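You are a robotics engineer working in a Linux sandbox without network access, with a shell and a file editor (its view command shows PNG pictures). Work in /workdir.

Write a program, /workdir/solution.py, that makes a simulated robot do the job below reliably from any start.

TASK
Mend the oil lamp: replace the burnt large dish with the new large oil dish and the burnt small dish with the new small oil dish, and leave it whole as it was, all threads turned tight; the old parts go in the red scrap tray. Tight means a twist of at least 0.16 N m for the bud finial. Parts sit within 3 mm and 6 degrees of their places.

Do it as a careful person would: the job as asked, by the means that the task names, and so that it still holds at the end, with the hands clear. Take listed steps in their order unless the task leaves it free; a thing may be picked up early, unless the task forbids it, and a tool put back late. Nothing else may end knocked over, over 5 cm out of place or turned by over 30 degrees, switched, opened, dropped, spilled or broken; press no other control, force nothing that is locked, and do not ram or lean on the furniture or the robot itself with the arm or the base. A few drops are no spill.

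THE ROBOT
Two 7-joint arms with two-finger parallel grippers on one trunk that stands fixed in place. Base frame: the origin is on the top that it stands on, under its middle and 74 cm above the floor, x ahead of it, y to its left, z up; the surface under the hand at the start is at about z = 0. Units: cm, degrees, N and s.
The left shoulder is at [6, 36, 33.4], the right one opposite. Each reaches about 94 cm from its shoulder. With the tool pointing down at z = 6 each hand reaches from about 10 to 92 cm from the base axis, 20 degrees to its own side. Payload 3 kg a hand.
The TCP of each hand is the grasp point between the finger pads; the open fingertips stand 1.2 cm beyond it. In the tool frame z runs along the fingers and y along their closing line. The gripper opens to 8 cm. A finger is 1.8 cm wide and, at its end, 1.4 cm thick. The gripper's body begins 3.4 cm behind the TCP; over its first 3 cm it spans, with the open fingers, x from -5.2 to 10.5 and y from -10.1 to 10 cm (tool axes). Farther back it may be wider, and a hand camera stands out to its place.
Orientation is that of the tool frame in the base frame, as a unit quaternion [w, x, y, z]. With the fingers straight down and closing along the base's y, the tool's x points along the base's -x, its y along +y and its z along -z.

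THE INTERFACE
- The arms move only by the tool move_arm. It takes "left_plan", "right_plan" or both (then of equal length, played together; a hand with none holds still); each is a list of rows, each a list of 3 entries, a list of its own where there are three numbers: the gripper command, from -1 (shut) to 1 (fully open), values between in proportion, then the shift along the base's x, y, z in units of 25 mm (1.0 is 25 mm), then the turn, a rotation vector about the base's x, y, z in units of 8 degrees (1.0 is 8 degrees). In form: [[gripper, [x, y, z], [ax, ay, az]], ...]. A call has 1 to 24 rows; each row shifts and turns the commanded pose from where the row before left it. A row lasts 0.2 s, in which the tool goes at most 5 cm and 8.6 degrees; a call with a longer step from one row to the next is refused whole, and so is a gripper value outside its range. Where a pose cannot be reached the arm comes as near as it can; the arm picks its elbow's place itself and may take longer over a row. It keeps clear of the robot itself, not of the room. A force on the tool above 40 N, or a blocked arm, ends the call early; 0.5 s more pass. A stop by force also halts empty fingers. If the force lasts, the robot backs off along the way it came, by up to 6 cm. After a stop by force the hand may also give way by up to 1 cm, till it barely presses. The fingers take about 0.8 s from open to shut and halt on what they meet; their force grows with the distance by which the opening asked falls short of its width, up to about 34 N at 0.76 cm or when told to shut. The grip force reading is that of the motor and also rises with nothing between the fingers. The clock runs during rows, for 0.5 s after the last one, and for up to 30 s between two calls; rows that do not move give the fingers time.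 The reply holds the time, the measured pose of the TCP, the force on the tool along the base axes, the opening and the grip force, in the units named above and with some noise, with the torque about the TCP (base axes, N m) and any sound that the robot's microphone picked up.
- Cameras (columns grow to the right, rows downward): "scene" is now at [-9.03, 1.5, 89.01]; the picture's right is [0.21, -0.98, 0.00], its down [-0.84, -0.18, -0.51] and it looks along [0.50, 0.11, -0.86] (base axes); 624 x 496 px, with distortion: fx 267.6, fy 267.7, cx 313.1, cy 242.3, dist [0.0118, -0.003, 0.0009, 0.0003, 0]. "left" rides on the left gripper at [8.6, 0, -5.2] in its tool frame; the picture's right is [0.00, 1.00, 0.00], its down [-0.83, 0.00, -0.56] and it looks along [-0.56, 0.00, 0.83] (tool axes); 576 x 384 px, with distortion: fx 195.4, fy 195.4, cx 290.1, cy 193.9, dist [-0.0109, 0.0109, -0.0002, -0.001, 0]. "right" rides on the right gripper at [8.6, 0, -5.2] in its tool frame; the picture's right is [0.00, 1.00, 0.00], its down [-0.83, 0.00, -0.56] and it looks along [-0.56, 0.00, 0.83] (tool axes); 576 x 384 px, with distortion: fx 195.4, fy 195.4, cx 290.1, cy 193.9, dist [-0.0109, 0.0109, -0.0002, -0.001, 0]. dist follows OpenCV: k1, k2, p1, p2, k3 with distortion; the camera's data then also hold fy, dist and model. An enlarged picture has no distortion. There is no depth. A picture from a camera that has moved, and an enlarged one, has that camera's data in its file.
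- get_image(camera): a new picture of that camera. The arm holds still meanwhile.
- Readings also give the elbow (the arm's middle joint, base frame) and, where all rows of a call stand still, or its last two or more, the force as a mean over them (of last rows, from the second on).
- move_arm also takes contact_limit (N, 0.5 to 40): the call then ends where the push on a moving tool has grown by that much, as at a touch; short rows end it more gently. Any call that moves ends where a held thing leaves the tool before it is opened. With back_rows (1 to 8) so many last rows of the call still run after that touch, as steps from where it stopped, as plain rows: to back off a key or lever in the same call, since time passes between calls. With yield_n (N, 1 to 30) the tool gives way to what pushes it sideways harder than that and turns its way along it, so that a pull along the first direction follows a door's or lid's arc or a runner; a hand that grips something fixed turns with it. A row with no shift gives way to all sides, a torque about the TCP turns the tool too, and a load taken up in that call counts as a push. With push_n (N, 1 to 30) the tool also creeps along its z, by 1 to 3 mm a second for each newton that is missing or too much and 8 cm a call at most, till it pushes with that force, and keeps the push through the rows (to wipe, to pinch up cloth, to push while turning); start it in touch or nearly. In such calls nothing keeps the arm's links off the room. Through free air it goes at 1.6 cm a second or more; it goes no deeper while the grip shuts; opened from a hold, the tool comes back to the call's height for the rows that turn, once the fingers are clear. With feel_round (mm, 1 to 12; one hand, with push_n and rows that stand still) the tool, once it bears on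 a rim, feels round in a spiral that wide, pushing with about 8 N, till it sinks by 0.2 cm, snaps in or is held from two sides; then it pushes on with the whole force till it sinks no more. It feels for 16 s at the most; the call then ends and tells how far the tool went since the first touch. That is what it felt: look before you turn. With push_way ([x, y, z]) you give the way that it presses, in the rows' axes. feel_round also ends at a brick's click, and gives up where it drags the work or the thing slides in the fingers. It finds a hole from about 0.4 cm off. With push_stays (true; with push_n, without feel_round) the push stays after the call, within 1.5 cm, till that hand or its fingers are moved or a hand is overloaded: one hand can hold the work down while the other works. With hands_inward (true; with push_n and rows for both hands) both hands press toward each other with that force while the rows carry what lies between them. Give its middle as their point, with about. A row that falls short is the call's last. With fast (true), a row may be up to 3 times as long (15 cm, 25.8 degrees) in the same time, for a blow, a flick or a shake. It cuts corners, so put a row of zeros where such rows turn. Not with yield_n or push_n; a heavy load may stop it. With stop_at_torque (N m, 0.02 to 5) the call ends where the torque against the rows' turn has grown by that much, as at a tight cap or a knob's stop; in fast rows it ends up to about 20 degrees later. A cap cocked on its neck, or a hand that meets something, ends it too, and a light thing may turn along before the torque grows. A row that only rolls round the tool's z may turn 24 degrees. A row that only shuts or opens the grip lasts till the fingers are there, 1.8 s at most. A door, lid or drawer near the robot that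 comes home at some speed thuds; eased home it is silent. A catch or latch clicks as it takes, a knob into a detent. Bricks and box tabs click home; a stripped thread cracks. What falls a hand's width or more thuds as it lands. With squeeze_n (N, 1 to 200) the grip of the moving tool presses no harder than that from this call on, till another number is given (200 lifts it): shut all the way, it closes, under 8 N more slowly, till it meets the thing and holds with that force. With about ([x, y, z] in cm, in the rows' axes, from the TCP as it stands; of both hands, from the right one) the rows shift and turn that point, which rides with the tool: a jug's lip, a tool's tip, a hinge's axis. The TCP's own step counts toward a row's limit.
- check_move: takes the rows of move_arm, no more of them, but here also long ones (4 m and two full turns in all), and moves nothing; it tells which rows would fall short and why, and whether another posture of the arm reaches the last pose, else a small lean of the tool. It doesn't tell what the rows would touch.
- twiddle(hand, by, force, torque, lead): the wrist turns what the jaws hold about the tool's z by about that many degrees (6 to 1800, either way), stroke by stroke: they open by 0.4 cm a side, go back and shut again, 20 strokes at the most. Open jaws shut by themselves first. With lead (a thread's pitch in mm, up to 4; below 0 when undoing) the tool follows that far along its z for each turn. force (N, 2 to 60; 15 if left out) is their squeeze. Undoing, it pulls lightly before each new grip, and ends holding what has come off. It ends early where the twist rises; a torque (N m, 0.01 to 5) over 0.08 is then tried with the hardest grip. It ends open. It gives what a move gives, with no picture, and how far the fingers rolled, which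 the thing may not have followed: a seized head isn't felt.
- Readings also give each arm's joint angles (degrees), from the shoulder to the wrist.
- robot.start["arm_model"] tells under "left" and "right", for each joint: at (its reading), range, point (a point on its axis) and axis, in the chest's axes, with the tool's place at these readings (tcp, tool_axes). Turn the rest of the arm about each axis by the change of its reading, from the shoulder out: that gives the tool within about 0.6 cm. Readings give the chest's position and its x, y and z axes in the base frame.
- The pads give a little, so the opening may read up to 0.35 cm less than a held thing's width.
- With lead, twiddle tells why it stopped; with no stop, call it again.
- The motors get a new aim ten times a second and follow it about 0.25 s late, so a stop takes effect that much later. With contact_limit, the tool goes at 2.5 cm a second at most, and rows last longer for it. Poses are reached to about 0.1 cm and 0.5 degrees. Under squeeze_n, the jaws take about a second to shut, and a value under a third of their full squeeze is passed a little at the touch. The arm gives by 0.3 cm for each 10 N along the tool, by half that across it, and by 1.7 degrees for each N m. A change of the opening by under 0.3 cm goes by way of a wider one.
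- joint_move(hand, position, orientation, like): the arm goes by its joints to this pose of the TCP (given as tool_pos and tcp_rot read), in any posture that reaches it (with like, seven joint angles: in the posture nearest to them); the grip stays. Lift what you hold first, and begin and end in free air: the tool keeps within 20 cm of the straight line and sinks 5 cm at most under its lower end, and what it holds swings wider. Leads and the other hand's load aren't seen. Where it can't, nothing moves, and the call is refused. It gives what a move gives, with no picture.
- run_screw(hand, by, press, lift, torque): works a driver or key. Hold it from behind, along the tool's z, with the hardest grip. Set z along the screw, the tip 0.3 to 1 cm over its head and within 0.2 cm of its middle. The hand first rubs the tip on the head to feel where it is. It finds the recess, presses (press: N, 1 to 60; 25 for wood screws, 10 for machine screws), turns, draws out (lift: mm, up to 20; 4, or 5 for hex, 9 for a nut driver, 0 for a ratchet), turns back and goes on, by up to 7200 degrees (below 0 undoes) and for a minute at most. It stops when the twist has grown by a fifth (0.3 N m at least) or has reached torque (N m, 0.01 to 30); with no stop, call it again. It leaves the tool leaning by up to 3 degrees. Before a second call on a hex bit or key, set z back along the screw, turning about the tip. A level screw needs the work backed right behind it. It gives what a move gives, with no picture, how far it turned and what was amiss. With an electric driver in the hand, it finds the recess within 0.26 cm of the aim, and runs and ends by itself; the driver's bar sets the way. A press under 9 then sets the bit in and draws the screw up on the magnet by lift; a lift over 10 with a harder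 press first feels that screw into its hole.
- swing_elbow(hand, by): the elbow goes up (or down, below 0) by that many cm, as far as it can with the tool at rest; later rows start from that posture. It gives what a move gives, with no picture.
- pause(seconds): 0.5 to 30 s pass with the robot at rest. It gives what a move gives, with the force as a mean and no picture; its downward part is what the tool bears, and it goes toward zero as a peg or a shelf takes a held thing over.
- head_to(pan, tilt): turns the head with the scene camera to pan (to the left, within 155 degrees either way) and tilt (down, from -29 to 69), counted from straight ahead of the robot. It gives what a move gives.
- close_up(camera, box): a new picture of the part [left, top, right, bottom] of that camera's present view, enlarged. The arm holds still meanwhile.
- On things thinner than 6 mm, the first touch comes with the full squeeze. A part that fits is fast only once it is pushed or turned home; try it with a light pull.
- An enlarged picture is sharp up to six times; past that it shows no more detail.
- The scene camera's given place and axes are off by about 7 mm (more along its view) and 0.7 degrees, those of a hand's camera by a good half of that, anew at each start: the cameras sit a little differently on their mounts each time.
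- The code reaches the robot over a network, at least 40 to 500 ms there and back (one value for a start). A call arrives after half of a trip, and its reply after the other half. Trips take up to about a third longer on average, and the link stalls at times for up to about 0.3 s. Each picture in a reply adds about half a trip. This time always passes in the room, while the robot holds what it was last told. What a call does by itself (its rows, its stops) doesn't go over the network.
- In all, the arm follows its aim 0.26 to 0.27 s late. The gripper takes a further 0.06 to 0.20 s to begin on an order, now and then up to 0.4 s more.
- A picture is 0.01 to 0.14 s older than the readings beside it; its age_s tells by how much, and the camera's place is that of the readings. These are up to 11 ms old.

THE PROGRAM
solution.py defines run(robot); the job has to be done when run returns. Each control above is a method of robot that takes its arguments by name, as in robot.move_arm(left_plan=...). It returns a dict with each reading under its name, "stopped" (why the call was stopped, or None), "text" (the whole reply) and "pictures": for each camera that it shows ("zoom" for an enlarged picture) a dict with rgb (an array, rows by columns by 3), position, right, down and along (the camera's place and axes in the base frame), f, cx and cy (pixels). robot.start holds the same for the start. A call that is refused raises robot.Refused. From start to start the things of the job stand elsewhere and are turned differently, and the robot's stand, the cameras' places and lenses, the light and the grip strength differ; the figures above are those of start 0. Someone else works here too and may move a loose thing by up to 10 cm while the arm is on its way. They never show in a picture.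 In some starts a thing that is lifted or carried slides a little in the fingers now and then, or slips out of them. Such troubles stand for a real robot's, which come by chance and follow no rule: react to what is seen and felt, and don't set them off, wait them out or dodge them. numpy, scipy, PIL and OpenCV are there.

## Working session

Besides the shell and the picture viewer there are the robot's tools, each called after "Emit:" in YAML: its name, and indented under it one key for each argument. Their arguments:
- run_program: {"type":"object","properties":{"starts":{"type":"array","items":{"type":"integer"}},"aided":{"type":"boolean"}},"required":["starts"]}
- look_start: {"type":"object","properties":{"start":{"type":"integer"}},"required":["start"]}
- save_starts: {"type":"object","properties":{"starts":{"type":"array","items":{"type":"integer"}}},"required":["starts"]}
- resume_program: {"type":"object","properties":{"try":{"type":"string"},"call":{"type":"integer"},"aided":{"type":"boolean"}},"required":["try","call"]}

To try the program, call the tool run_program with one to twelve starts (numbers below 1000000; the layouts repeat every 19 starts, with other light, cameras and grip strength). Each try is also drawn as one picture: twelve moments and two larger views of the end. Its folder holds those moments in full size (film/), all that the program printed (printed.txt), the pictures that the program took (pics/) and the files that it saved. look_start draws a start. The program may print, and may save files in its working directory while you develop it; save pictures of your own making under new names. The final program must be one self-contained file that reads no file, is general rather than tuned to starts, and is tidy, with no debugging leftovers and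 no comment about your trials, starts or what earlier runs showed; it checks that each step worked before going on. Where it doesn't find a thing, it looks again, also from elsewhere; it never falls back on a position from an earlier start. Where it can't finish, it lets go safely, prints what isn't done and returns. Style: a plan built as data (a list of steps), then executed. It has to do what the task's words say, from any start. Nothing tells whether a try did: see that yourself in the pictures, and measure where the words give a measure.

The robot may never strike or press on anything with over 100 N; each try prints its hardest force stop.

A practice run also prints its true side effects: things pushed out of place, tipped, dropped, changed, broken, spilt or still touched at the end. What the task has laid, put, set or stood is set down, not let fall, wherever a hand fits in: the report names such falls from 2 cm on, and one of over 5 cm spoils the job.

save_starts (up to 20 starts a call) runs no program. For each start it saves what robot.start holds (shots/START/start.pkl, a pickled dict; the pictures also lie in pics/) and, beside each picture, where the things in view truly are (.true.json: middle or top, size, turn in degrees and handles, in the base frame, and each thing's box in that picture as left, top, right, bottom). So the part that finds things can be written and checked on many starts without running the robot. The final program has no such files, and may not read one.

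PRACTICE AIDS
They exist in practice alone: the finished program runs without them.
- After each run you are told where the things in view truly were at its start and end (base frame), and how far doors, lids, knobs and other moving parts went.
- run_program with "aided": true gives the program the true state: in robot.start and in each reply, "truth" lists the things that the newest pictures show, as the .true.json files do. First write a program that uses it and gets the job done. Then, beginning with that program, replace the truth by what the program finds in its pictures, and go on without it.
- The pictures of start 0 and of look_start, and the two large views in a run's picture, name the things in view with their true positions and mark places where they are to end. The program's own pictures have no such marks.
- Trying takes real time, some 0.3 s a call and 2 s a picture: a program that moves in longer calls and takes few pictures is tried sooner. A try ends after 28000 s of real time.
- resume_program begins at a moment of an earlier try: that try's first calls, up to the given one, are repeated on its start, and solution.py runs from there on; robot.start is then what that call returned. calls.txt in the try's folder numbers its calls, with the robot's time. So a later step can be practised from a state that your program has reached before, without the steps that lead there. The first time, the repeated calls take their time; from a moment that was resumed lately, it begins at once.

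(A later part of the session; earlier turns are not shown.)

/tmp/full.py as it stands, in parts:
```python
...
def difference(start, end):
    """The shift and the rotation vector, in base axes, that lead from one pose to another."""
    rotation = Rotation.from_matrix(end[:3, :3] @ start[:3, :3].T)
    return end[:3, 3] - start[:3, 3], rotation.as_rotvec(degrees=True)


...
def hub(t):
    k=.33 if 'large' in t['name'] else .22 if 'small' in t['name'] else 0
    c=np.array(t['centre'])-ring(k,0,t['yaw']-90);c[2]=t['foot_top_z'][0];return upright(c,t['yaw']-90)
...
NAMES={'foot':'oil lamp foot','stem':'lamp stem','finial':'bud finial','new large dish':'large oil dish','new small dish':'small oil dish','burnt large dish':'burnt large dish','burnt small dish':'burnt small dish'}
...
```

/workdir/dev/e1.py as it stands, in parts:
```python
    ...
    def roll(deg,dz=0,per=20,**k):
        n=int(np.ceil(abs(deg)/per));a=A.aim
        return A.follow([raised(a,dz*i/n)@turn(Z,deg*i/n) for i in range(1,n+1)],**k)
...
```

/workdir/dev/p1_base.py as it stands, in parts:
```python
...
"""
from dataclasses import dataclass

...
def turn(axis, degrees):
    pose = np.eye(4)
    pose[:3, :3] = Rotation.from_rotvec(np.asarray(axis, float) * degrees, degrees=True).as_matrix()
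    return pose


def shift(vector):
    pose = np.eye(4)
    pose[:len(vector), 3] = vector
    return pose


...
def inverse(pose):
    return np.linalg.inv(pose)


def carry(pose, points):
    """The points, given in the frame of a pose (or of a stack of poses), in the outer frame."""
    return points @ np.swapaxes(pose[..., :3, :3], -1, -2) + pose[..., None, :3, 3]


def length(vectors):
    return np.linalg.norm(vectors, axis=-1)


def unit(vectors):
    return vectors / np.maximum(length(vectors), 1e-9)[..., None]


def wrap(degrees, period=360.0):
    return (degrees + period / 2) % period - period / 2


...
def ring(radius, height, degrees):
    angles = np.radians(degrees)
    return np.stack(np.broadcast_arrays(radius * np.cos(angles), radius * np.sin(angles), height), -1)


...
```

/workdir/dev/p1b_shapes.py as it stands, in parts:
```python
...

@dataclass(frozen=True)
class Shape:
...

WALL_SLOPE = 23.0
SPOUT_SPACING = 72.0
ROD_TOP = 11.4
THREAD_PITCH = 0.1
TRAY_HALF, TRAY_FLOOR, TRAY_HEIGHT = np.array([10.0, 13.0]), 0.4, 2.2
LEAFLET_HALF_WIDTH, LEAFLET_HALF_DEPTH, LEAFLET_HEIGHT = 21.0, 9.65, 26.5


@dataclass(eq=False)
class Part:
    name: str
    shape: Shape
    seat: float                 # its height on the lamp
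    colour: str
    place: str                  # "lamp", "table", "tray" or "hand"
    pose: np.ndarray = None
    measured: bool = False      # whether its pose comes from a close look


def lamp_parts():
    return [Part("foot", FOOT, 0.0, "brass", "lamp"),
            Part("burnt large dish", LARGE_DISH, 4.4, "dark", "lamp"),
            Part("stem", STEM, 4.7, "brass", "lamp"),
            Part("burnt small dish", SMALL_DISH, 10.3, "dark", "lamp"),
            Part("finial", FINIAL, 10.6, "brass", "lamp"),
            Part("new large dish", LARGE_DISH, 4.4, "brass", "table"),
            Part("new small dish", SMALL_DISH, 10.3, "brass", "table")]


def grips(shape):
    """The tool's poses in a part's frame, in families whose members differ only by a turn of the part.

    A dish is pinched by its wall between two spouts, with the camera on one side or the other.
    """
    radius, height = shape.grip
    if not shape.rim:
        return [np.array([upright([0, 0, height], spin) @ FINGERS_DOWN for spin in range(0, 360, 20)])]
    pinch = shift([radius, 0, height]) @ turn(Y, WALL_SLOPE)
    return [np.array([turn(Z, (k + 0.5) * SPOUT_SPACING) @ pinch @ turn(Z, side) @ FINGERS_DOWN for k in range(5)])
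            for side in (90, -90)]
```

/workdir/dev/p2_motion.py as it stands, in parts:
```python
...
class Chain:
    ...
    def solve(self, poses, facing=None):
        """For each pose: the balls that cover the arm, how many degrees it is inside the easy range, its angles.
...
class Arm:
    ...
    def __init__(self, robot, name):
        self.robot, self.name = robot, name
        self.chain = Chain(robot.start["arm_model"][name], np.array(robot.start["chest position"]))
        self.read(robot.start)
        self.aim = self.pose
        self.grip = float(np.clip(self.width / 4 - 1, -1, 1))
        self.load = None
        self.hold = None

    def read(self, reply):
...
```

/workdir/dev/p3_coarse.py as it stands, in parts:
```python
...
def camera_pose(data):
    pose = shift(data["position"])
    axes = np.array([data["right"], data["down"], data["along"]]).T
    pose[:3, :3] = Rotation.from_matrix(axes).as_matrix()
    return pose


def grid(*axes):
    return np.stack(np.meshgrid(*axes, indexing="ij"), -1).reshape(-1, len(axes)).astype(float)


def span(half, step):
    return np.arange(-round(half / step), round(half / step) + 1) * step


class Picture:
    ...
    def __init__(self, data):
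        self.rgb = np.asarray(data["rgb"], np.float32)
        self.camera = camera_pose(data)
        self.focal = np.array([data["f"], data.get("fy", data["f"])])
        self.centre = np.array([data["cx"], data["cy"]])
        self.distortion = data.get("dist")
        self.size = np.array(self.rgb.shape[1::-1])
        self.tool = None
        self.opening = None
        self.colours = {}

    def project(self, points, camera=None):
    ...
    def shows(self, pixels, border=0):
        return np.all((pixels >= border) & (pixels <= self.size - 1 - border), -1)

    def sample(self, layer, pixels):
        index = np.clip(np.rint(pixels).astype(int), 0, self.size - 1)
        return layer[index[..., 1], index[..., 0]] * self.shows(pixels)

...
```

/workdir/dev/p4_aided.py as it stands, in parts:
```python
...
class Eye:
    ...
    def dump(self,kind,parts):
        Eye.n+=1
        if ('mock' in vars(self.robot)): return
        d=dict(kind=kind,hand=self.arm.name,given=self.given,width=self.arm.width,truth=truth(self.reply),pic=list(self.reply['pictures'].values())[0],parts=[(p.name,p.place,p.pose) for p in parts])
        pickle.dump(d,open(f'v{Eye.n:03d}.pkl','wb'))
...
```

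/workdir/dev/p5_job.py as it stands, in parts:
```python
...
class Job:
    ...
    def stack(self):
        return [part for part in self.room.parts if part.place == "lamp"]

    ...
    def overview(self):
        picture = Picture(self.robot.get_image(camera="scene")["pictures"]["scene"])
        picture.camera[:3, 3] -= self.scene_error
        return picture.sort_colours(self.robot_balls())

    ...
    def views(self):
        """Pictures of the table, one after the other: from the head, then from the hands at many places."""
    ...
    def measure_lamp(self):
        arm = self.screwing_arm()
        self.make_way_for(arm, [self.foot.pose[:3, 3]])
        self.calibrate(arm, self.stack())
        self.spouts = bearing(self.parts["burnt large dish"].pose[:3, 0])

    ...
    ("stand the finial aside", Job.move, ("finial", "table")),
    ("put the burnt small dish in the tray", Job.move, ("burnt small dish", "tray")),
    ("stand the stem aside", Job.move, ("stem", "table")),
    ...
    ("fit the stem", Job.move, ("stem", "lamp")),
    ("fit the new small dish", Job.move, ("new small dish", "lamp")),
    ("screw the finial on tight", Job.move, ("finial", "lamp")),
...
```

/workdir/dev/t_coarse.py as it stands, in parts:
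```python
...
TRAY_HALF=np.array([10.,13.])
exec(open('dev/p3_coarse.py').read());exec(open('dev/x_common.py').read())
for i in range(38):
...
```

View /workdir/pics/m.png

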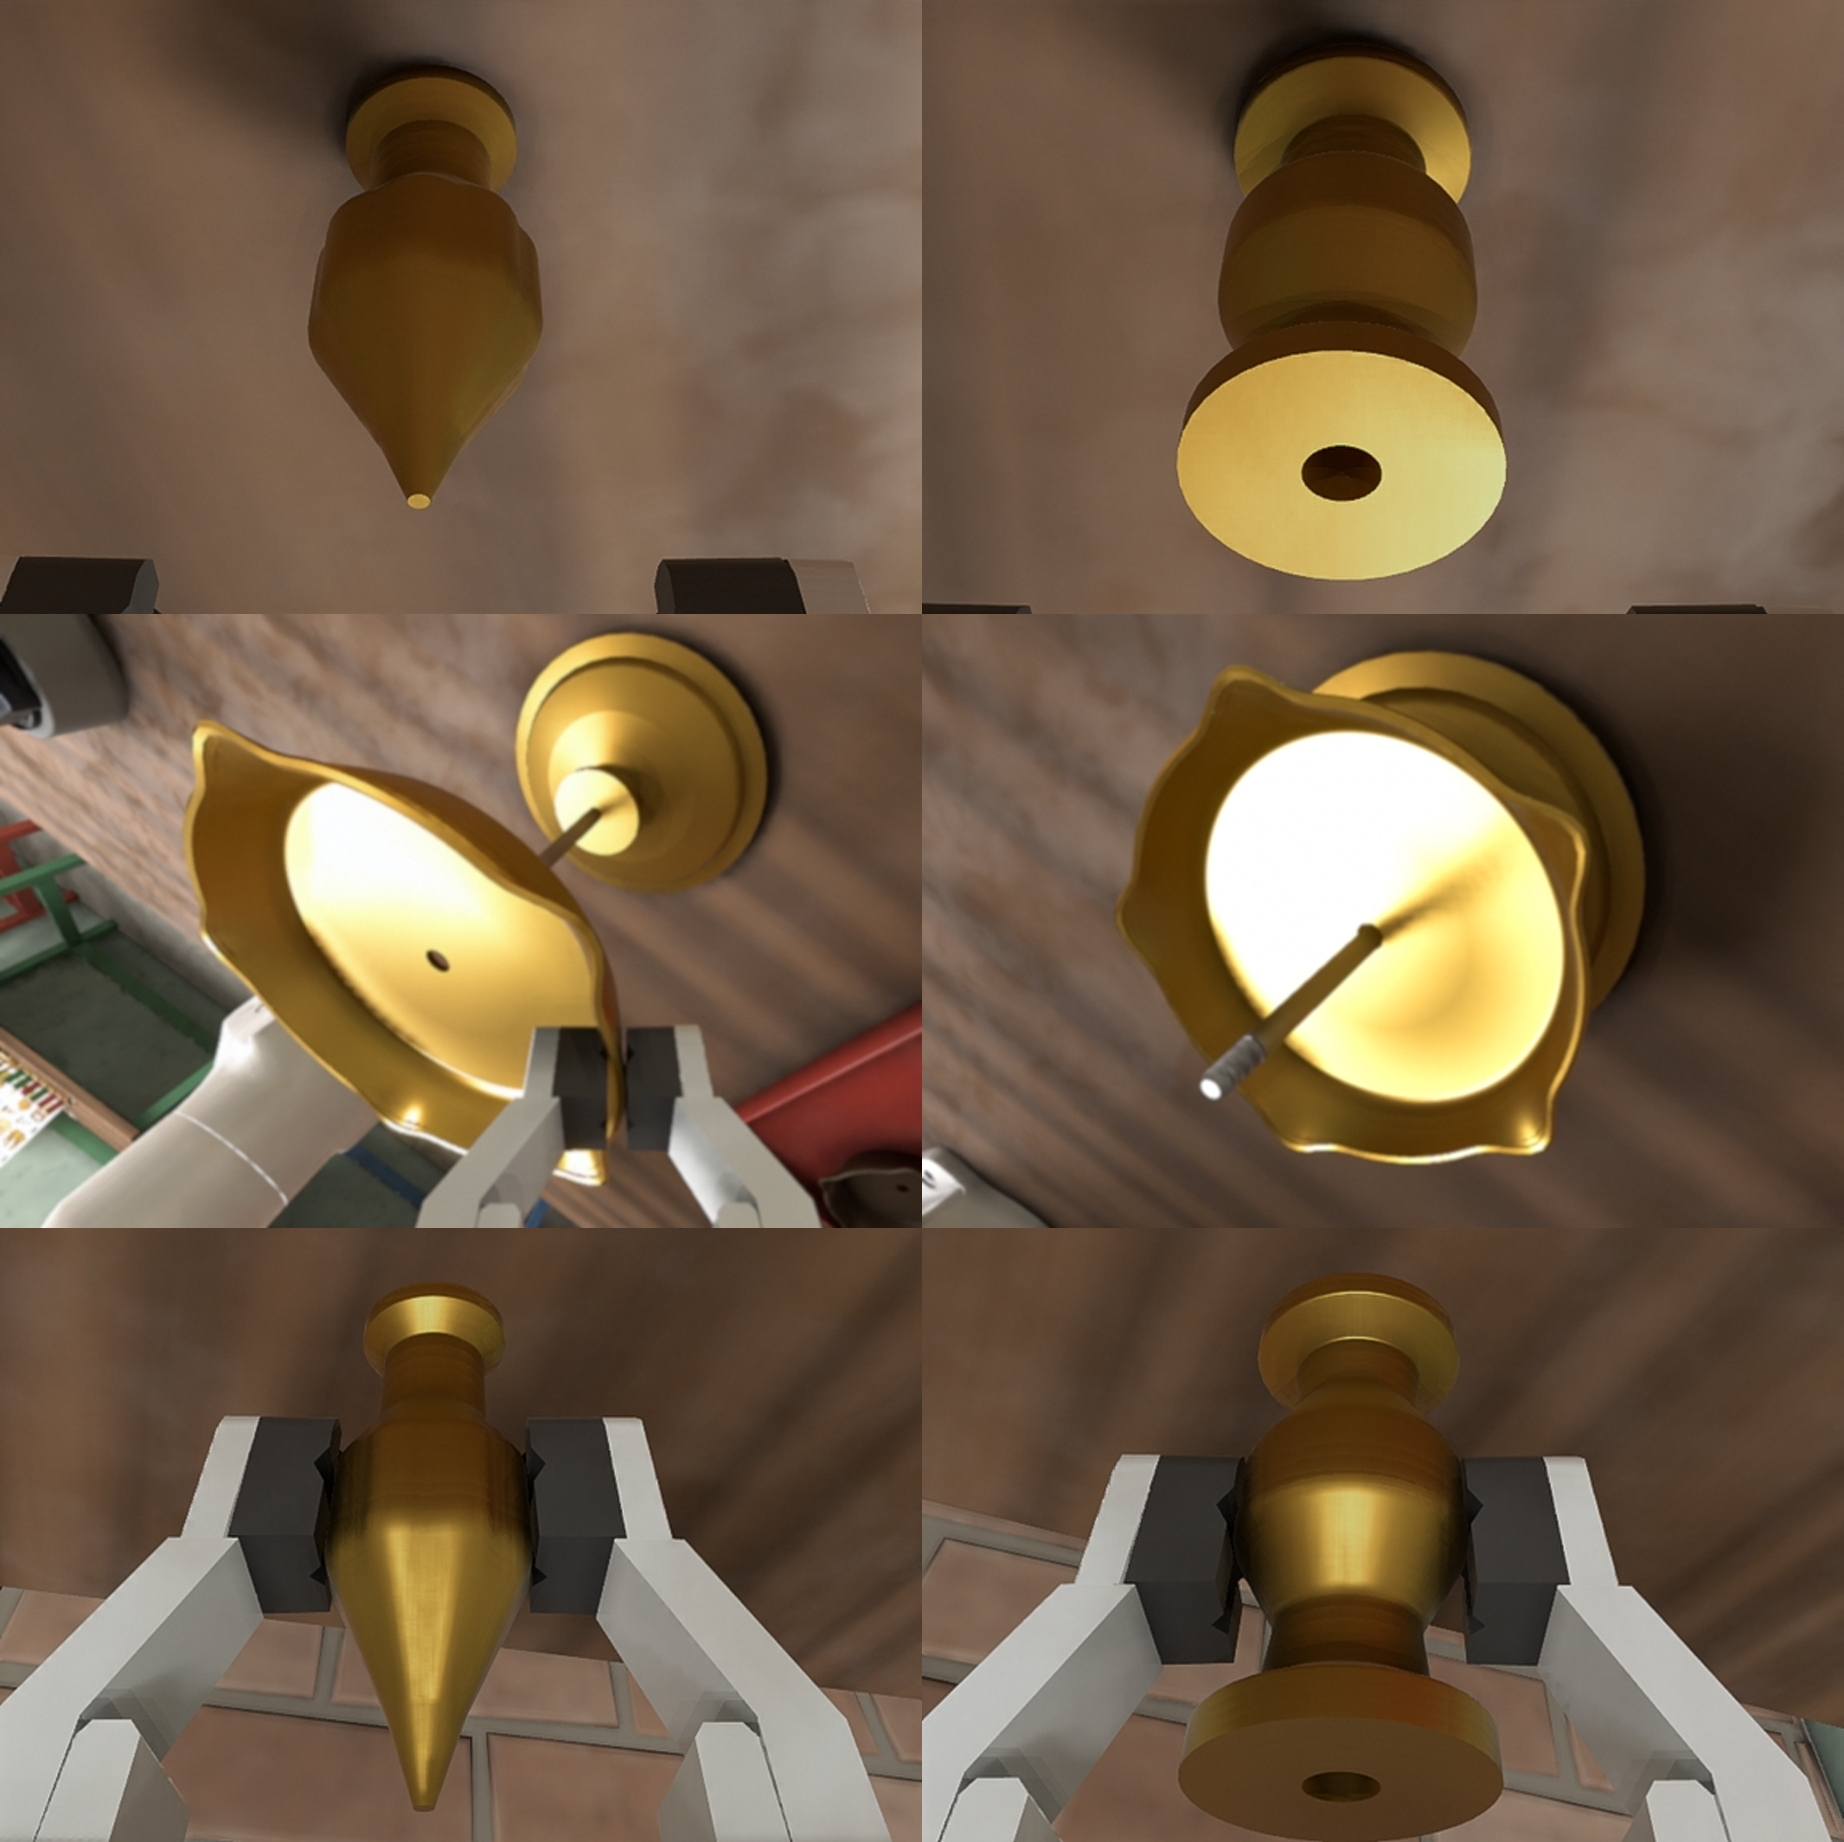

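```bash
cd /workdir; cp -r dev dev_aided_backup; python3 - <<'E'
s=open('dev/p1b_shapes.py').read()
a=s.index('@dataclass(frozen=True)');b=s.index('WALL_SLOPE')
new='''SPOUT_SPACING = 72.0
SPOUT_WIDTH = 9.0


class Shape:
    """A turned part, from its section: a closed line of corners (radius, height, flare at the spouts, crease).

    bulk: upright cylinders (radius, height) that hold it. grip: where the TCP goes, as (radius, height).
    opening: of the jaws, to go round it. thickness: the least and the most that shut jaws read on it.
    """

    def __init__(self, section, bulk, grip=None, opening=0.0, thickness=None, rim=0.0):
        self.bulk, self.grip, self.opening, self.thickness, self.rim = bulk, grip, opening, thickness, rim
        self.radius, self.height = bulk[0][0], bulk[-1][1]
        corners = np.array(section + section[:1], float)
        self.corners, self.sides = corners[:-1, :2], np.diff(corners[:, :2], axis=0)
        counts = np.ceil(length(self.sides) / 0.25)
        counts = COUNTS.setdefault((len(section), bulk), counts)  # DEV
        steps = np.concatenate([k + np.arange(count) / count for k, count in enumerate(counts)])
        radius, height, flare, crease = (np.interp(steps, range(len(corners)), values)[:, None] for values in corners.T)
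        angles = np.arange(0, 360, 3.0)
        mesh = ring(radius + flare * np.exp(-(wrap(angles, SPOUT_SPACING) / SPOUT_WIDTH) ** 2), height, angles)
        around, along = np.roll(mesh, -1, 1) - mesh, np.roll(mesh, -1, 0) - mesh
        normals = unit(np.cross(around + np.roll(around, -1, 0), along + np.roll(along, -1, 1)))
        self.edge_middles = np.vstack([mesh + around / 2, mesh + along / 2]).reshape(-1, 3)
        self.edge_ways = np.vstack([around, along]).reshape(-1, 3)
        self.edge_faces = np.array([[normals, normals], [np.roll(normals, 1, k) for k in (0, 1)]]).reshape(2, -1, 3)
        self.edge_creases = np.repeat([(crease[:, 0] == 1) & (steps % 1 == 0), steps < 0], len(angles))
        self.edge_levels = (self.edge_faces * self.edge_middles).sum(-1)

    def edges(self, eye):
        """The short edges that may show from a point: their middles, their ways, and the way out of the part."""
        front = self.edge_faces @ eye > self.edge_levels
        chosen = (front[0] != front[1]) | (self.edge_creases & front[0])
        self.chosen = np.flatnonzero(chosen)  # DEV
        return self.edge_middles[chosen], self.edge_ways[chosen], unit(self.edge_faces[:, chosen].sum(0))

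    def hides(self, points, eye):
        """Whether the line from each point to the eye goes through one of the part's cones."""
        along = unit(self.sides)
        across = along[:, ::-1] * [1, -1]
        start, way = points[:, None], (eye - points)[:, None]
        level, climb = (self.corners * across).sum(1) - across[:, 1] * start[..., 2], -across[:, 1] * way[..., 2]
        a, b, c = (across[:, 0] ** 2 * (u * v)[..., :2].sum(-1) - rest
                   for u, v, rest in ((way, way, climb ** 2), (way, start, climb * level), (start, start, level ** 2)))
        root = np.sqrt(np.maximum(b * b - a * c, 0))
        share = np.array([root - b, -root - b]) / np.where(a == 0, 1e-12, a)
        hit = start + share[..., None] * way
        flat = np.stack([length(hit[..., :2]), hit[..., 2]], -1) - self.corners - self.sides / 2
        return ((np.abs(share - 0.5) < 0.5) & (np.abs((flat * across).sum(-1)) < 1e-3)
                & (np.abs((flat * along).sum(-1)) < length(self.sides) / 2)).any((0, 2))


def dish_shape(rim, spout):
    section = [(0.37, 0, 0, 1), (rim - 1.0, 0, 0, 1), (rim - 0.15, 1.75, spout, 0), (rim, 1.88, spout, 0),
               (rim - 0.08, 2.0, spout, 0), (rim - 0.22, 2.0, spout, 0),
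               (rim - 0.32, 1.88, spout, 0), (rim - 1.1, 0.3, 0, 1), (0.37, 0.3, 0, 1)]
    return Shape(section, ((rim + spout, 2.0),), (rim - 0.085, 2.2), 1.3, (0.2, 0.6), rim)


def round_shape(corners, *details):
    return Shape([(radius, height, 0, crease) for radius, height, crease in corners], *details)


COUNTS = {}  # DEV
LARGE_DISH = dish_shape(5.9, 0.66)
SMALL_DISH = dish_shape(4.25, 0.45)
FOOT = round_shape([(0, 0, 0), (6, 0, 0), (6, 0.5, 1), (5.2, 0.7, 1), (5.0, 1.2, 1), (2.6, 2.0, 1), (1.3, 3.0, 1),
                    (1.3, 3.6, 0), (1.7, 4.1, 0), (1.7, 4.4, 1), (0.3, 4.4, 1), (0.3, 11.3, 0), (0.2, 11.4, 1), (0, 11.4, 0)],
                   ((6.0, 0.7), (5.2, 1.5), (3.4, 2.6), (1.9, 4.4), (0.4, 11.4)))
STEM = round_shape([(0.37, 0, 1), (1.5, 0, 1), (1.5, 0.4, 1), (0.85, 0.8, 1), (0.85, 1.5, 0), (1.4, 2.4, 0),
                    (1.4, 3.2, 0), (0.85, 4.1, 0), (0.85, 4.8, 1), (1.5, 5.2, 1), (1.5, 5.6, 1), (0.37, 5.6, 1)],
                   ((1.5, 5.6),), (0, 3.6), 4.5, (2.3, 3.1))
FINIAL = round_shape([(0, 0, 0), (1.1, 0, 1), (1.1, 0.3, 1), (0.75, 0.7, 1), (0.75, 1.6, 0), (1.23, 2.4, 0),
                      (1.23, 3.6, 0), (0.35, 5.1, 0), (0.1, 5.8, 1), (0, 5.8, 0)],
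                     ((1.3, 5.8),), (0, 3.2), 4.0, (2.1, 2.8))

'''
s=s[:a]+new+s[b:].replace('SPOUT_SPACING = 72.0\n','')
open('dev/p1b_shapes.py','w').write(s)
s=open('dev/p3_coarse.py').read().replace('self.camera','self.pose')
open('dev/p3_coarse.py','w').write(s)
s=open('dev/p5_job.py').read().replace('picture.camera','picture.pose')
open('dev/p5_job.py','w').write(s)
E
cat > dev/p3b_edges.py <<'E'

# ---------------------------------------------------------------- measuring things by their edges

FAINT_EDGE = 0.025      # change of colour per pixel, as a share of the brightness round about
# Boxes (least corner, greatest corner) that cover one finger of the shut hand, in the tool frame.
FINGER_BOXES = np.array([[(-1.1, -0.15, -1.3), (1.1, 1.7, 1.35)], [(-1.2, 0.6, -2.6), (1.2, 3.0, -0.5)],
                         [(-1.5, 1.0, -6.0), (1.5, 4.5, -2.0)]])


class View(Picture):
    """A hand camera's picture with its edges. An edge is a complex number with twice its normal's angle."""

    def __init__(self, data, tool, opening):
        super().__init__(data)
        self.tool, self.opening = tool, opening
        smooth = cv2.GaussianBlur(self.rgb, (0, 0), 1.0)
        channels = smooth @ np.array([[0.35, 0.45, 0.2], [0, 1.5, -1.5], [1.2, -1.2, 0]], np.float32).T
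        down, right = np.gradient(channels, axis=(0, 1))
        self.edges = ((right + 1j * down) ** 2).sum(-1) / (cv2.GaussianBlur(channels[..., 0], (0, 0), 5) + 15) ** 2

    def behind_fingers(self, points):
        boxes = FINGER_BOXES + Y * self.opening / 2
        eye, *_ = carry(inverse(self.tool), self.pose[None, :3, 3])
        ways = carry(inverse(self.tool), points) - eye + 1e-9
        shares = np.sort((np.vstack([boxes, boxes * [1, -1, 1]]) - eye) / ways[:, None, None], 2)
        enter, leave = shares[:, :, 0].max(-1), shares[:, :, 1].min(-1)
        return ((enter < leave) & (enter < 1) & (leave > 0)).any(1)

    def outline(self, part, scene, spacing=4.0):
        """Evenly spaced points on the part's edges and their normals in the picture, as complex numbers.

        With a scene, only what no part of it and no finger hides.
        """
        eye = self.pose[None, :3, 3]
        middles, ways, outward = part.shape.edges(carry(inverse(part.pose), eye)[0])
        ends = [self.project(carry(part.pose, middles + side * ways)) @ [1, 1j] for side in (-0.5, 0.5)]
        kept = np.diff(np.cumsum(np.abs(ends[1] - ends[0])) // spacing, prepend=0) > 0
        points, lifted = carry(part.pose, middles[kept]), carry(part.pose, (middles + 0.04 * outward)[kept])
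        seen = (points - eye) @ self.pose[:3, 2] > 1
        for each in {part, *(scene or ())}:
            local = inverse(each.pose)
            seen &= ~each.shape.hides(carry(local, lifted), carry(local, eye)[0])
        if scene is not None:
            seen &= self.shows(self.project(points), 3) & ~self.behind_fingers(lifted)
        if part.shape.__class__ is Shape: self.index = part.shape.chosen[kept][seen]  # DEV
        return points[seen], 1j * np.exp(1j * np.angle(ends[1] - ends[0]))[kept][seen]

    def scale_at(self, point):
        """Pixels per cm."""
        return self.focal[0] / max((point - self.pose[:3, 3]) @ self.pose[:3, 2], 4.0)

    def nearest_edges(self, points, normals, reach):
        """How far along its normal each point is from the likeliest edge, and how clear that is (0 to 1)."""
        steps = np.arange(-reach - 1, reach + 2)
        probes = (self.project(points) @ [1, 1j])[:, None] + steps * normals[:, None]
        edges = ndimage.map_coordinates(self.edges, [probes.imag, probes.real], order=1)
        strength = np.sqrt(np.maximum(2 * (edges / normals[:, None] ** 2).real - np.abs(edges), 0))
        before, here, after = strength[:, :-2], strength[:, 1:-1], strength[:, 2:]
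        clear = here / (here + FAINT_EDGE) * ((here > before) & (here >= after))
        misses = steps[1:-1] + (after - before) / np.maximum(4 * here - 2 * before - 2 * after, 1e-9) * (clear > 0)
        best = np.arange(len(points)), (clear * np.exp(-(misses / reach) ** 2)).argmax(1)
        return misses[best], clear[best]

    def slopes(self, points, normals):
        """How many pixels each point goes along its normal for a cm along each base axis."""
        moved = self.project(points[:, None] + 0.01 * np.eye(3)) - self.project(points)[:, None]
        return ((moved @ [1, 1j]) / normals[:, None]).real / 0.01

    def spread_edges(self, width, known):
        """The edges that no known part accounts for, all equally strong and smeared over a width in pixels."""
        edges = self.edges / (np.abs(self.edges) + (1.5 * FAINT_EDGE) ** 2)
        unknown = np.ones(edges.shape, np.uint8)
        for part in known:
            for pixel in np.rint(self.project(self.outline(part, known)[0])).astype(int).tolist():
                cv2.circle(unknown, pixel, 4, 0, -1)
        edges = ndimage.gaussian_filter(edges * unknown, width) * np.hypot(1, width / 2)
        return edges / np.maximum(np.abs(edges), 1)


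@dataclass
class Freedom:
    """Parts or views that may have moved together: by how much along and about the axes of a frame, or their own."""
    things: list
    spread: tuple
    frame: np.ndarray = None

    def frame_of(self, thing):
        return thing.pose if self.frame is None else self.frame

    def effect(self, view, part, points, slopes):
        sign = (part in self.things) - (view in self.things)
        frame = self.frame_of(part if sign > 0 else view)
        slopes = slopes @ frame[:3, :3]
        return sign * np.hstack([slopes, np.radians(np.cross(carry(inverse(frame), points), slopes))]) * self.spread

    def move(self, amounts):
        twist = amounts * self.spread
        for thing in self.things:
            frame = self.frame_of(thing)
            thing.pose = frame @ shift(twist[:3]) @ turn(twist[3:], 1.0) @ inverse(frame) @ thing.pose


def fit(views, parts, scene, freedoms, reaches=(0.4, 0.3, 0.2, 0.12, 0.08, 0.08)):
    """Move things within their freedoms until the parts' outlines lie on the edges in the views."""
    used = np.zeros(6 * len(freedoms))
    for reach in reaches:
        found = []
        for view in views:
            for part in parts:
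                points, normals = view.outline(part, scene)
                if len(points):
                    pixels = max(3, round(reach * view.scale_at(points.mean(0))))
                    slopes = view.slopes(points, normals)
                    found.append((np.hstack([each.effect(view, part, points, slopes) for each in freedoms]),
                                  *view.nearest_edges(points, normals, pixels), np.full(len(points), pixels / 3)))
        if not found:
            return
        effects, misses, clear, tolerance = map(np.concatenate, zip(*found))
        change = np.zeros(len(used))
        for slack in (3, 1.5, 1, 1):
            weights = clear ** 2 / (1 + ((misses - effects @ change) / (slack * tolerance)) ** 2) ** 2 / 8
            change = np.linalg.solve(effects.T * weights @ effects + np.eye(len(used)), effects.T * weights @ misses - used)
        used += change
        for each, amounts in zip(freedoms, change.reshape(-1, 6)):
            each.move(amounts)


def support(views, part, scene):
    """The share of a part's outline that the views bear out."""
    marks = [np.zeros(5)]
    for view in views:
        misses, clear = view.nearest_edges(*view.outline(part, scene), 3)
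        marks.append(np.minimum(2 * clear, 1) ** 2 * np.exp(-(misses / 2.2) ** 4))
    return float(np.concatenate(marks).mean())


def search(views, part, poses, offsets, step, known=(), riders=()):
    """Try a part in each pose with each offset; return the best (score, pose) for each of the poses, best first.

    Its riders are parts that shift with it.
    """
    scales = [view.scale_at(poses[0][:3, 3]) for view in views]
    fields = [view.spread_edges(0.45 * step * scale, known) for view, scale in zip(views, scales)]
    results = []
    for pose in poses:
        scores, count = np.zeros(len(offsets)), 10
        for view, scale, field in zip(views, scales, fields):
            for each in (replace(part, pose=pose), *riders):
                points, normals = view.outline(each, [part, *riders] if riders else None, 0.6 * scale)
                edges = view.sample(field, view.project(offsets[:, None] + points))
                scores, count = scores + (edges @ normals ** -2).real, count + len(points)
        results.append((scores.max() / count, shift(offsets[scores.argmax()]) @ pose))
    return sorted(results, key=lambda result: -result[0])
E
sed -i 's/from dataclasses import dataclass/from dataclasses import dataclass, replace/' dev/p1_base.py
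cat > dev/vlib.py <<'E'
import pickle,glob,sys,time
from PIL import Image
for f in 'p1_base p1b_shapes p2_motion p2b_room p3_coarse p3b_edges x_common'.split(): exec(compile(open(f'/workdir/dev/{f}.py').read(),f,'exec'))
def load(run,n):
    d=pickle.load(open(f'/workdir/runs/{run}/v{int(n):03d}.pkl','rb'))
    tool=d['tool'] if 'tool' in d else camera_pose(d['pic'])@inverse(d['given'])
    v=View(d['pic'],tool,d['width']);v.d=d
    P={p.name:p for p in lamp_parts()};parts=[]
    for name,place,pose in d['parts']:
        p=P[name];p.place=place;p.pose=pose;t=d['truth'].get(NAMES[name])
        if t: p.pose=hub(t);p.pose[2,3]=t['centre'][2]-t['size'][2]/2;p.tilt=t['tilt']
        else: p.tilt=0
        p.true=p.pose.copy();parts.append(p)
    return v,parts
def overlay(v,parts,s=1.6,scene=None):
    im=cv2.resize(v.rgb.astype(np.uint8),None,fx=s,fy=s,interpolation=cv2.INTER_CUBIC)
    for p in parts:
        for x,y in (v.project(v.outline(p,scene or parts)[0])+.5)*s-.5: cv2.circle(im,(int(x*16),int(y*16)),14,(0,255,255),-1,cv2.LINE_AA,4)
    return im
def save(ims,cols):
    ims=list(ims)
    while len(ims)%cols: ims.append(ims[0]*0)
    Image.fromarray(np.vstack([np.hstack(ims[i:i+cols]) for i in range(0,len(ims),cols)])).save('/workdir/pics/m.png')
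E
cat > dev/t1.py <<'E'
exec(open('/workdir/dev/vlib.py').read())
ims=[]
for n in (7,14,25,26,37,28):
    v,parts=load('016_start2',n);t=time.time()
    for p in parts:
        sc,p.pose=search([v],p,[p.pose],grid(*[span(1,.2)]*3),.2)[0]
    fit([v],parts,parts,[Freedom([p],(.5,.5,.5,.5,.5,3*bool(p.shape.rim))) for p in parts])
    print(n,[(p.name,(p.pose[:3,3]-p.true[:3,3])@v.pose[:3,:3],round(support([v],p,parts),2)) for p in parts],round(sc,2),round(time.time()-t,2))
    ims.append(overlay(v,parts))
save(ims,2)
E
python3 dev/t1.py
```

```text
7 [('finial', array([-0.3 , -0.01, -0.4 ]), 0.72)] 0.62 0.04
14 [('stem', array([-0.4 ,  0.01, -0.37]), 0.89)] 0.71 0.04
25 [('foot', array([-0.12, -0.16, -0.01]), 0.8), ('new large dish', array([-0.14, -0.23,  0.12]), 0.76)] 0.8 0.12
26 [('foot', array([-0.06, -0.18,  0.07]), 0.83), ('new large dish', array([-0.11, -0.24,  0.35]), 0.7)] 0.76 0.11
37 [('finial', array([-0.45,  0.04, -0.41]), 0.81)] 0.63 0.03
28 [('stem', array([-0.36, -0.01, -0.46]), 0.83)] 0.59 0.04
```

View /workdir/pics/m.png

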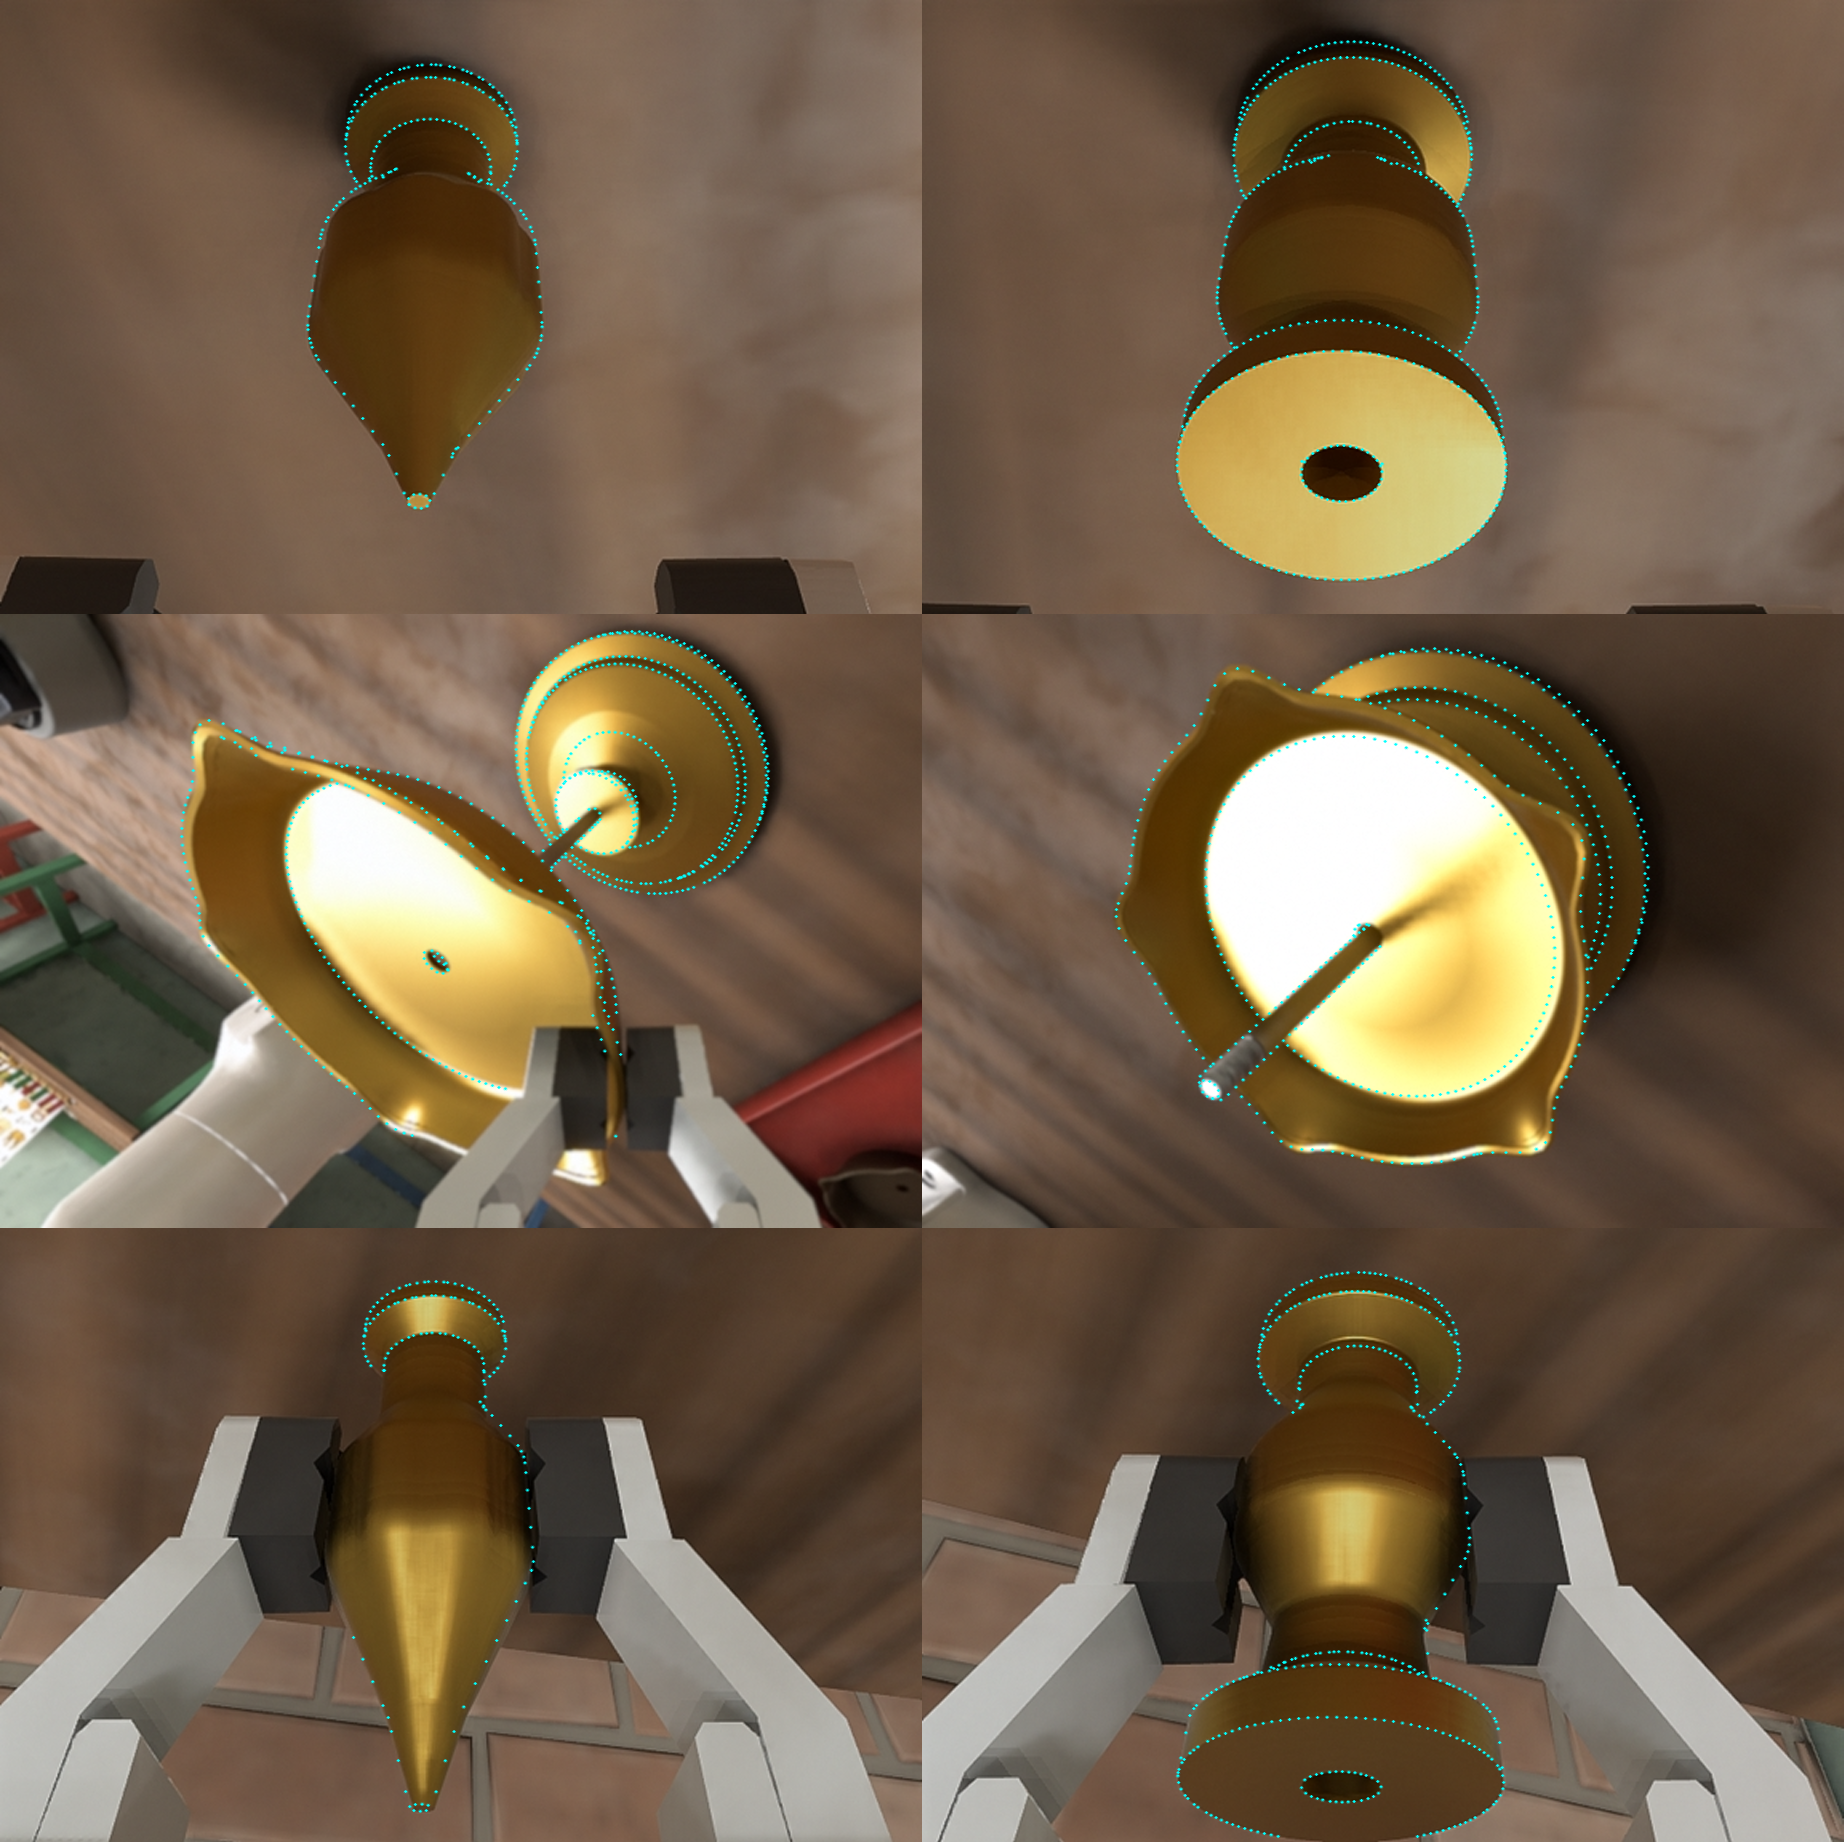

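```bash
cd /workdir; cat > dev/t2.py <<'E'
exec(open('/workdir/dev/vlib.py').read())
import collections
G=collections.defaultdict(list)
for f in sorted(glob.glob('runs/016_start*/v*.pkl')):
    run=f.split('/')[1];v,parts=load(run,f[-7:-4])
    if not parts or any(p.tilt>1 for p in parts) or any(NAMES[p.name] not in v.d['truth'] for p in parts if p.name!='stem'): continue
    v.rgb=v.rgb.astype(np.uint8);v.edges=v.edges.astype(np.complex64);v.id=(run,f[-7:-4])
    G[run,v.d['hand']].append((v,parts))
keys=list(G)
for k in keys:
    es=[]
    for v,parts in G[k]:
        p=parts[-1];sc,pose=search([v],p,[p.pose],grid(*[span(1,.2)]*3),.2,riders=parts[:-1])[0]
        es.append((pose[:3,3]-p.pose[:3,3])@v.pose[:3,:3])
    e=np.median(es,0)
    for v,_ in G[k]: v.given=v.pose;v.pose=v.pose@shift(-e)
SEC={}
def sec(shape,flare=0):
    s=np.zeros((len(shape.corners),4));s[:,:2]=shape.corners;return s
names={'foot':'F','stem':'S','finial':'N','new large dish':'L','burnt large dish':'L','new small dish':'M','burnt small dish':'M'}
def dish(rim,spout): return [(0.37,0,0,1),(rim-.9,0,0,1),(rim-.2,1.7,spout,0),(rim,1.85,spout,0),(rim-.06,2.0,spout,0),(rim-.22,2.0,spout,0),(rim-.32,1.85,spout,0),(rim-.95,.3,0,1),(.37,.3,0,1)]
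def rs(c): return [(r,z,0,k) for r,z,k in c]
SEC=dict(L=dish(5.85,.7),M=dish(4.2,.5),
 F=rs([(0,0,0),(6,0,0),(6,.5,1),(5.15,.7,1),(5.,1.3,1),(2.8,2.,1),(1.3,3.,1),(1.3,3.6,0),(1.7,4.1,0),(1.7,4.4,1),(.28,4.4,1),(.28,11.3,0),(.2,11.4,1),(0,11.4,0)]),
 S=rs([(.37,0,1),(1.5,0,1),(1.5,.4,1),(.9,.7,1),(.85,1.5,0),(1.4,2.4,0),(1.4,3.2,0),(.85,4.1,0),(.9,4.9,1),(1.5,5.2,1),(1.5,5.6,1),(.37,5.6,1)]),
 N=rs([(0,0,0),(1.1,0,1),(1.1,.3,1),(.75,.7,1),(.75,1.6,0),(1.23,2.4,0),(1.23,3.6,0),(.35,5.1,0),(.1,5.8,1),(0,5.8,0)]))
SEC={k:np.array(v,float) for k,v in SEC.items()};W=dict(L=7.,M=7.)
par=[(k,i,j) for k,s in SEC.items() for i in range(len(s)) for j in range(3 if k in W and 1<=i<=7 else 2) if s[i,0]>0]+[(k,-1,0) for k in W]
def sig(k,i,j):
    if i<0: return 1.
    s=SEC[k]
    if j==1 and (s[i,1]==0 or s[i,1]==s[:,1].max() or s[i,1]==4.4 or (k in W and s[i,1]==.3)): return 1e-4
    return .05
S=np.array([sig(*p) for p in par])
def build(k,s,w):
    global SPOUT_WIDTH;SPOUT_WIDTH=w
    return Shape([tuple(r) for r in s],((ord(k),1),),rim=k in W)
for it,reach in enumerate((.25,.2,.2,.15,.12,.12,.1,.1,.1,.08,.08,.08)):
    SH={k:build(k,s,W.get(k,9)) for k,s in SEC.items()};D=collections.defaultdict(list)
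    for n,(k,i,j) in enumerate(par):
        s=SEC[k].copy();w=W.get(k,9)
        if i<0: w+=.01*S[n]
        else: s[i,j]+=.01*S[n]
        D[k].append((n,(build(k,s,w).edge_middles-SH[k].edge_middles)/.01))
    N=len(par)+6*len(keys);H=np.eye(N);g=np.zeros(N);back=[];sup=collections.defaultdict(list)
    for c,key in enumerate(keys):
        for v,parts in G[key]:
            for p in parts: p.shape=SH[names[p.name]]
            fr=[Freedom([p],(.035,.035,.03 if p.place=='hand' else .005,*[.7 if p.place=='hand' else .05]*2,.5*bool(p.shape.rim))) for p in parts]
            cf=Freedom([v],(.3,.3,.3,.3,.3,.3));v.used=vars(v).get('used',np.zeros(6*len(parts)))
            A=[];B=[];M=[];Wt=[]
            for p in parts:
                pts,nr=v.outline(p,parts)
                if not len(pts): continue
                idx=v.index;px=max(3,round(reach*v.scale_at(pts.mean(0))));m,cl=v.nearest_edges(pts,nr,px);sl=v.slopes(pts,nr)
                a=np.zeros((len(pts),N));a[:,len(par)+6*c:len(par)+6*c+6]=cf.effect(v,p,pts,sl)
                for n,d in D[names[p.name]]: a[:,n]=(d[idx]*sl).sum(1)
                A.append(a);B.append(np.hstack([f.effect(v,p,pts,sl) for f in fr]));M.append(m);Wt.append(cl**2/(1+(m/(px/2))**2)**2/8)
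                sup[p.name].append(support([v],p,parts))
            A,B,M,Wt=map(np.concatenate,(A,B,M,Wt))
            Hb=np.linalg.inv(B.T*Wt@B+np.eye(B.shape[1]));gb=B.T*Wt@M-v.used;C=A.T*Wt@B
            H+=A.T*Wt@A-C@Hb@C.T;g+=A.T*Wt@M-C@Hb@gb;back.append((v,c,cf,fr,Hb,gb,C))
    x=np.linalg.solve(H,g)
    for v,c,cf,fr,Hb,gb,C in back:
        y=Hb@(gb-C.T@x);v.used=v.used+y;cf.move(x[len(par)+6*c:][:6])
        for f,a in zip(fr,y.reshape(-1,6)): f.move(a)
    for n,(k,i,j) in enumerate(par):
        if i<0: W[k]+=x[n]*S[n]
        else: SEC[k][i,j]+=x[n]*S[n]
    if it%4==3 or it==0: print(it,{k:round(float(np.mean(v)),2) for k,v in sup.items()})
for k in SEC: print(k,W.get(k),[tuple(round(float(x),2) for x in r[:3 if k in W else 2]) for r in SEC[k]])
CAM={}
for k in keys:
    v=G[k][0][0];CAM[k]=inverse(v.given)@v.pose;print(k,len(G[k]),*difference(np.eye(4),CAM[k]))
pickle.dump(CAM,open('dev/cam016.pkl','wb'))
A={v.id:(v,p) for k in keys for v,p in G[k]}
save([overlay(*A[k]) for k in [('016_start2','025'),('016_start2','009'),('016_start2','035'),('016_start2','003')]],2)
E
time python3 dev/t2.py
```

```text
0 {'foot': 0.67, 'burnt large dish': 0.67, 'burnt small dish': 0.66, 'finial': 0.6, 'stem': 0.56, 'new large dish': 0.68, 'new small dish': 0.59}
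3 {'foot': 0.39, 'burnt large dish': 0.52, 'burnt small dish': 0.68, 'finial': 0.84, 'stem': 0.43, 'new large dish': 0.6, 'new small dish': 0.64}
7 {'foot': 0.28, 'burnt large dish': 0.42, 'burnt small dish': 0.63, 'finial': 0.83, 'stem': 0.16, 'new large dish': 0.51, 'new small dish': 0.59}
11 {'foot': 0.27, 'burnt large dish': 0.36, 'burnt small dish': 0.5, 'finial': 0.79, 'stem': 0.16, 'new large dish': 0.44, 'new small dish': 0.46}
L 3.374111467025651 [(0.32, 0.0, 0.0), (5.09, 0.0, -0.04), (5.81, 1.74, 0.61), (6.06, 1.82, 0.64), (6.01, 2.0, 0.46), (5.75, 2.0, 0.59), (5.54, 1.86, 0.64), (5.08, 0.3, 0.11), (0.66, 0.3, 0.0)]
M 4.258008322987653 [(0.35, 0.0, 0.0), (3.44, 0.0, 0.12), (4.11, 1.71, 0.43), (4.34, 1.89, 0.37), (4.25, 2.0, 0.37), (3.91, 2.0, 0.47), (3.92, 1.74, 0.48), (3.13, 0.3, 0.05), (0.56, 0.3, 0.0)]
F None [(0.0, 0.0), (6.21, 0.0), (5.73, 0.8), (4.9, 0.25), (5.16, 1.46), (2.78, 2.01), (1.33, 3.02), (1.3, 3.6), (1.74, 4.29), (1.53, 4.4), (0.04, 4.4), (0.15, 11.46), (0.02, 11.4), (0.0, 11.4)]
S None [(0.38, -0.0), (1.72, -0.0), (1.23, 0.18), (0.59, 0.45), (1.15, 1.65), (1.59, 2.13), (1.54, 3.14), (1.04, 3.98), (1.13, 4.78), (1.65, 5.21), (1.18, 5.6), (0.67, 5.6)]
N None [(0.0, 0.0), (1.01, -0.0), (1.06, 0.27), (0.77, 0.75), (0.72, 1.73), (1.25, 2.63), (1.14, 3.78), (0.23, 5.42), (0.11, 5.8), (0.0, 5.8)]
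('016_start0', 'right') 14 [0.16 0.13 0.66] [ 0.34  0.36 -0.49]
('016_start0', 'left') 17 [ 0.06 -0.31  0.32] [-0.08 -0.25  0.07]
('016_start12', 'right') 24 [ 0.05  0.06 -0.7 ] [ 0.14  0.48 -0.55]
('016_start15', 'left') 15 [ 0.15  0.17 -0.63] [-0.05 -0.59  0.02]
('016_start15', 'right') 10 [-0.18 -0.01  0.12] [ 0.    0.16 -0.25]
('016_start16', 'left') 17 [-0.16 -0.15  0.08] [-0.16  0.27 -0.6 ]
('016_start16', 'right') 10 [ 0.26  0.07 -0.69] [-0.04 -0.04  0.05]
('016_start2', 'right') 24 [ 0.46 -0.09  0.37] [-0.42 -0.29  0.26]
('016_start2', 'left') 13 [ 0.07  0.1  -0.14] [-0.45 -0.35  0.07]
('016_start4', 'left') 10 [ 0.27 -0.44  0.44] [-0.15 -0.36  1.12]
('016_start4', 'right') 9 [-0.02 -0.29 -0.09] [-0.09  0.2  -0.3 ]
('016_start5', 'left') 10 [0.2  0.06 0.96] [-0.42 -0.11  0.29]
('016_start5', 'right') 8 [0.01 0.26 0.56] [-0.15  0.03 -0.  ]
('016_start9', 'left') 18 [-0.09  0.31  0.4 ] [-0.01  0.07  0.04]
real	1m10.104s
user	2m9.353s
sys	0m2.408s
```

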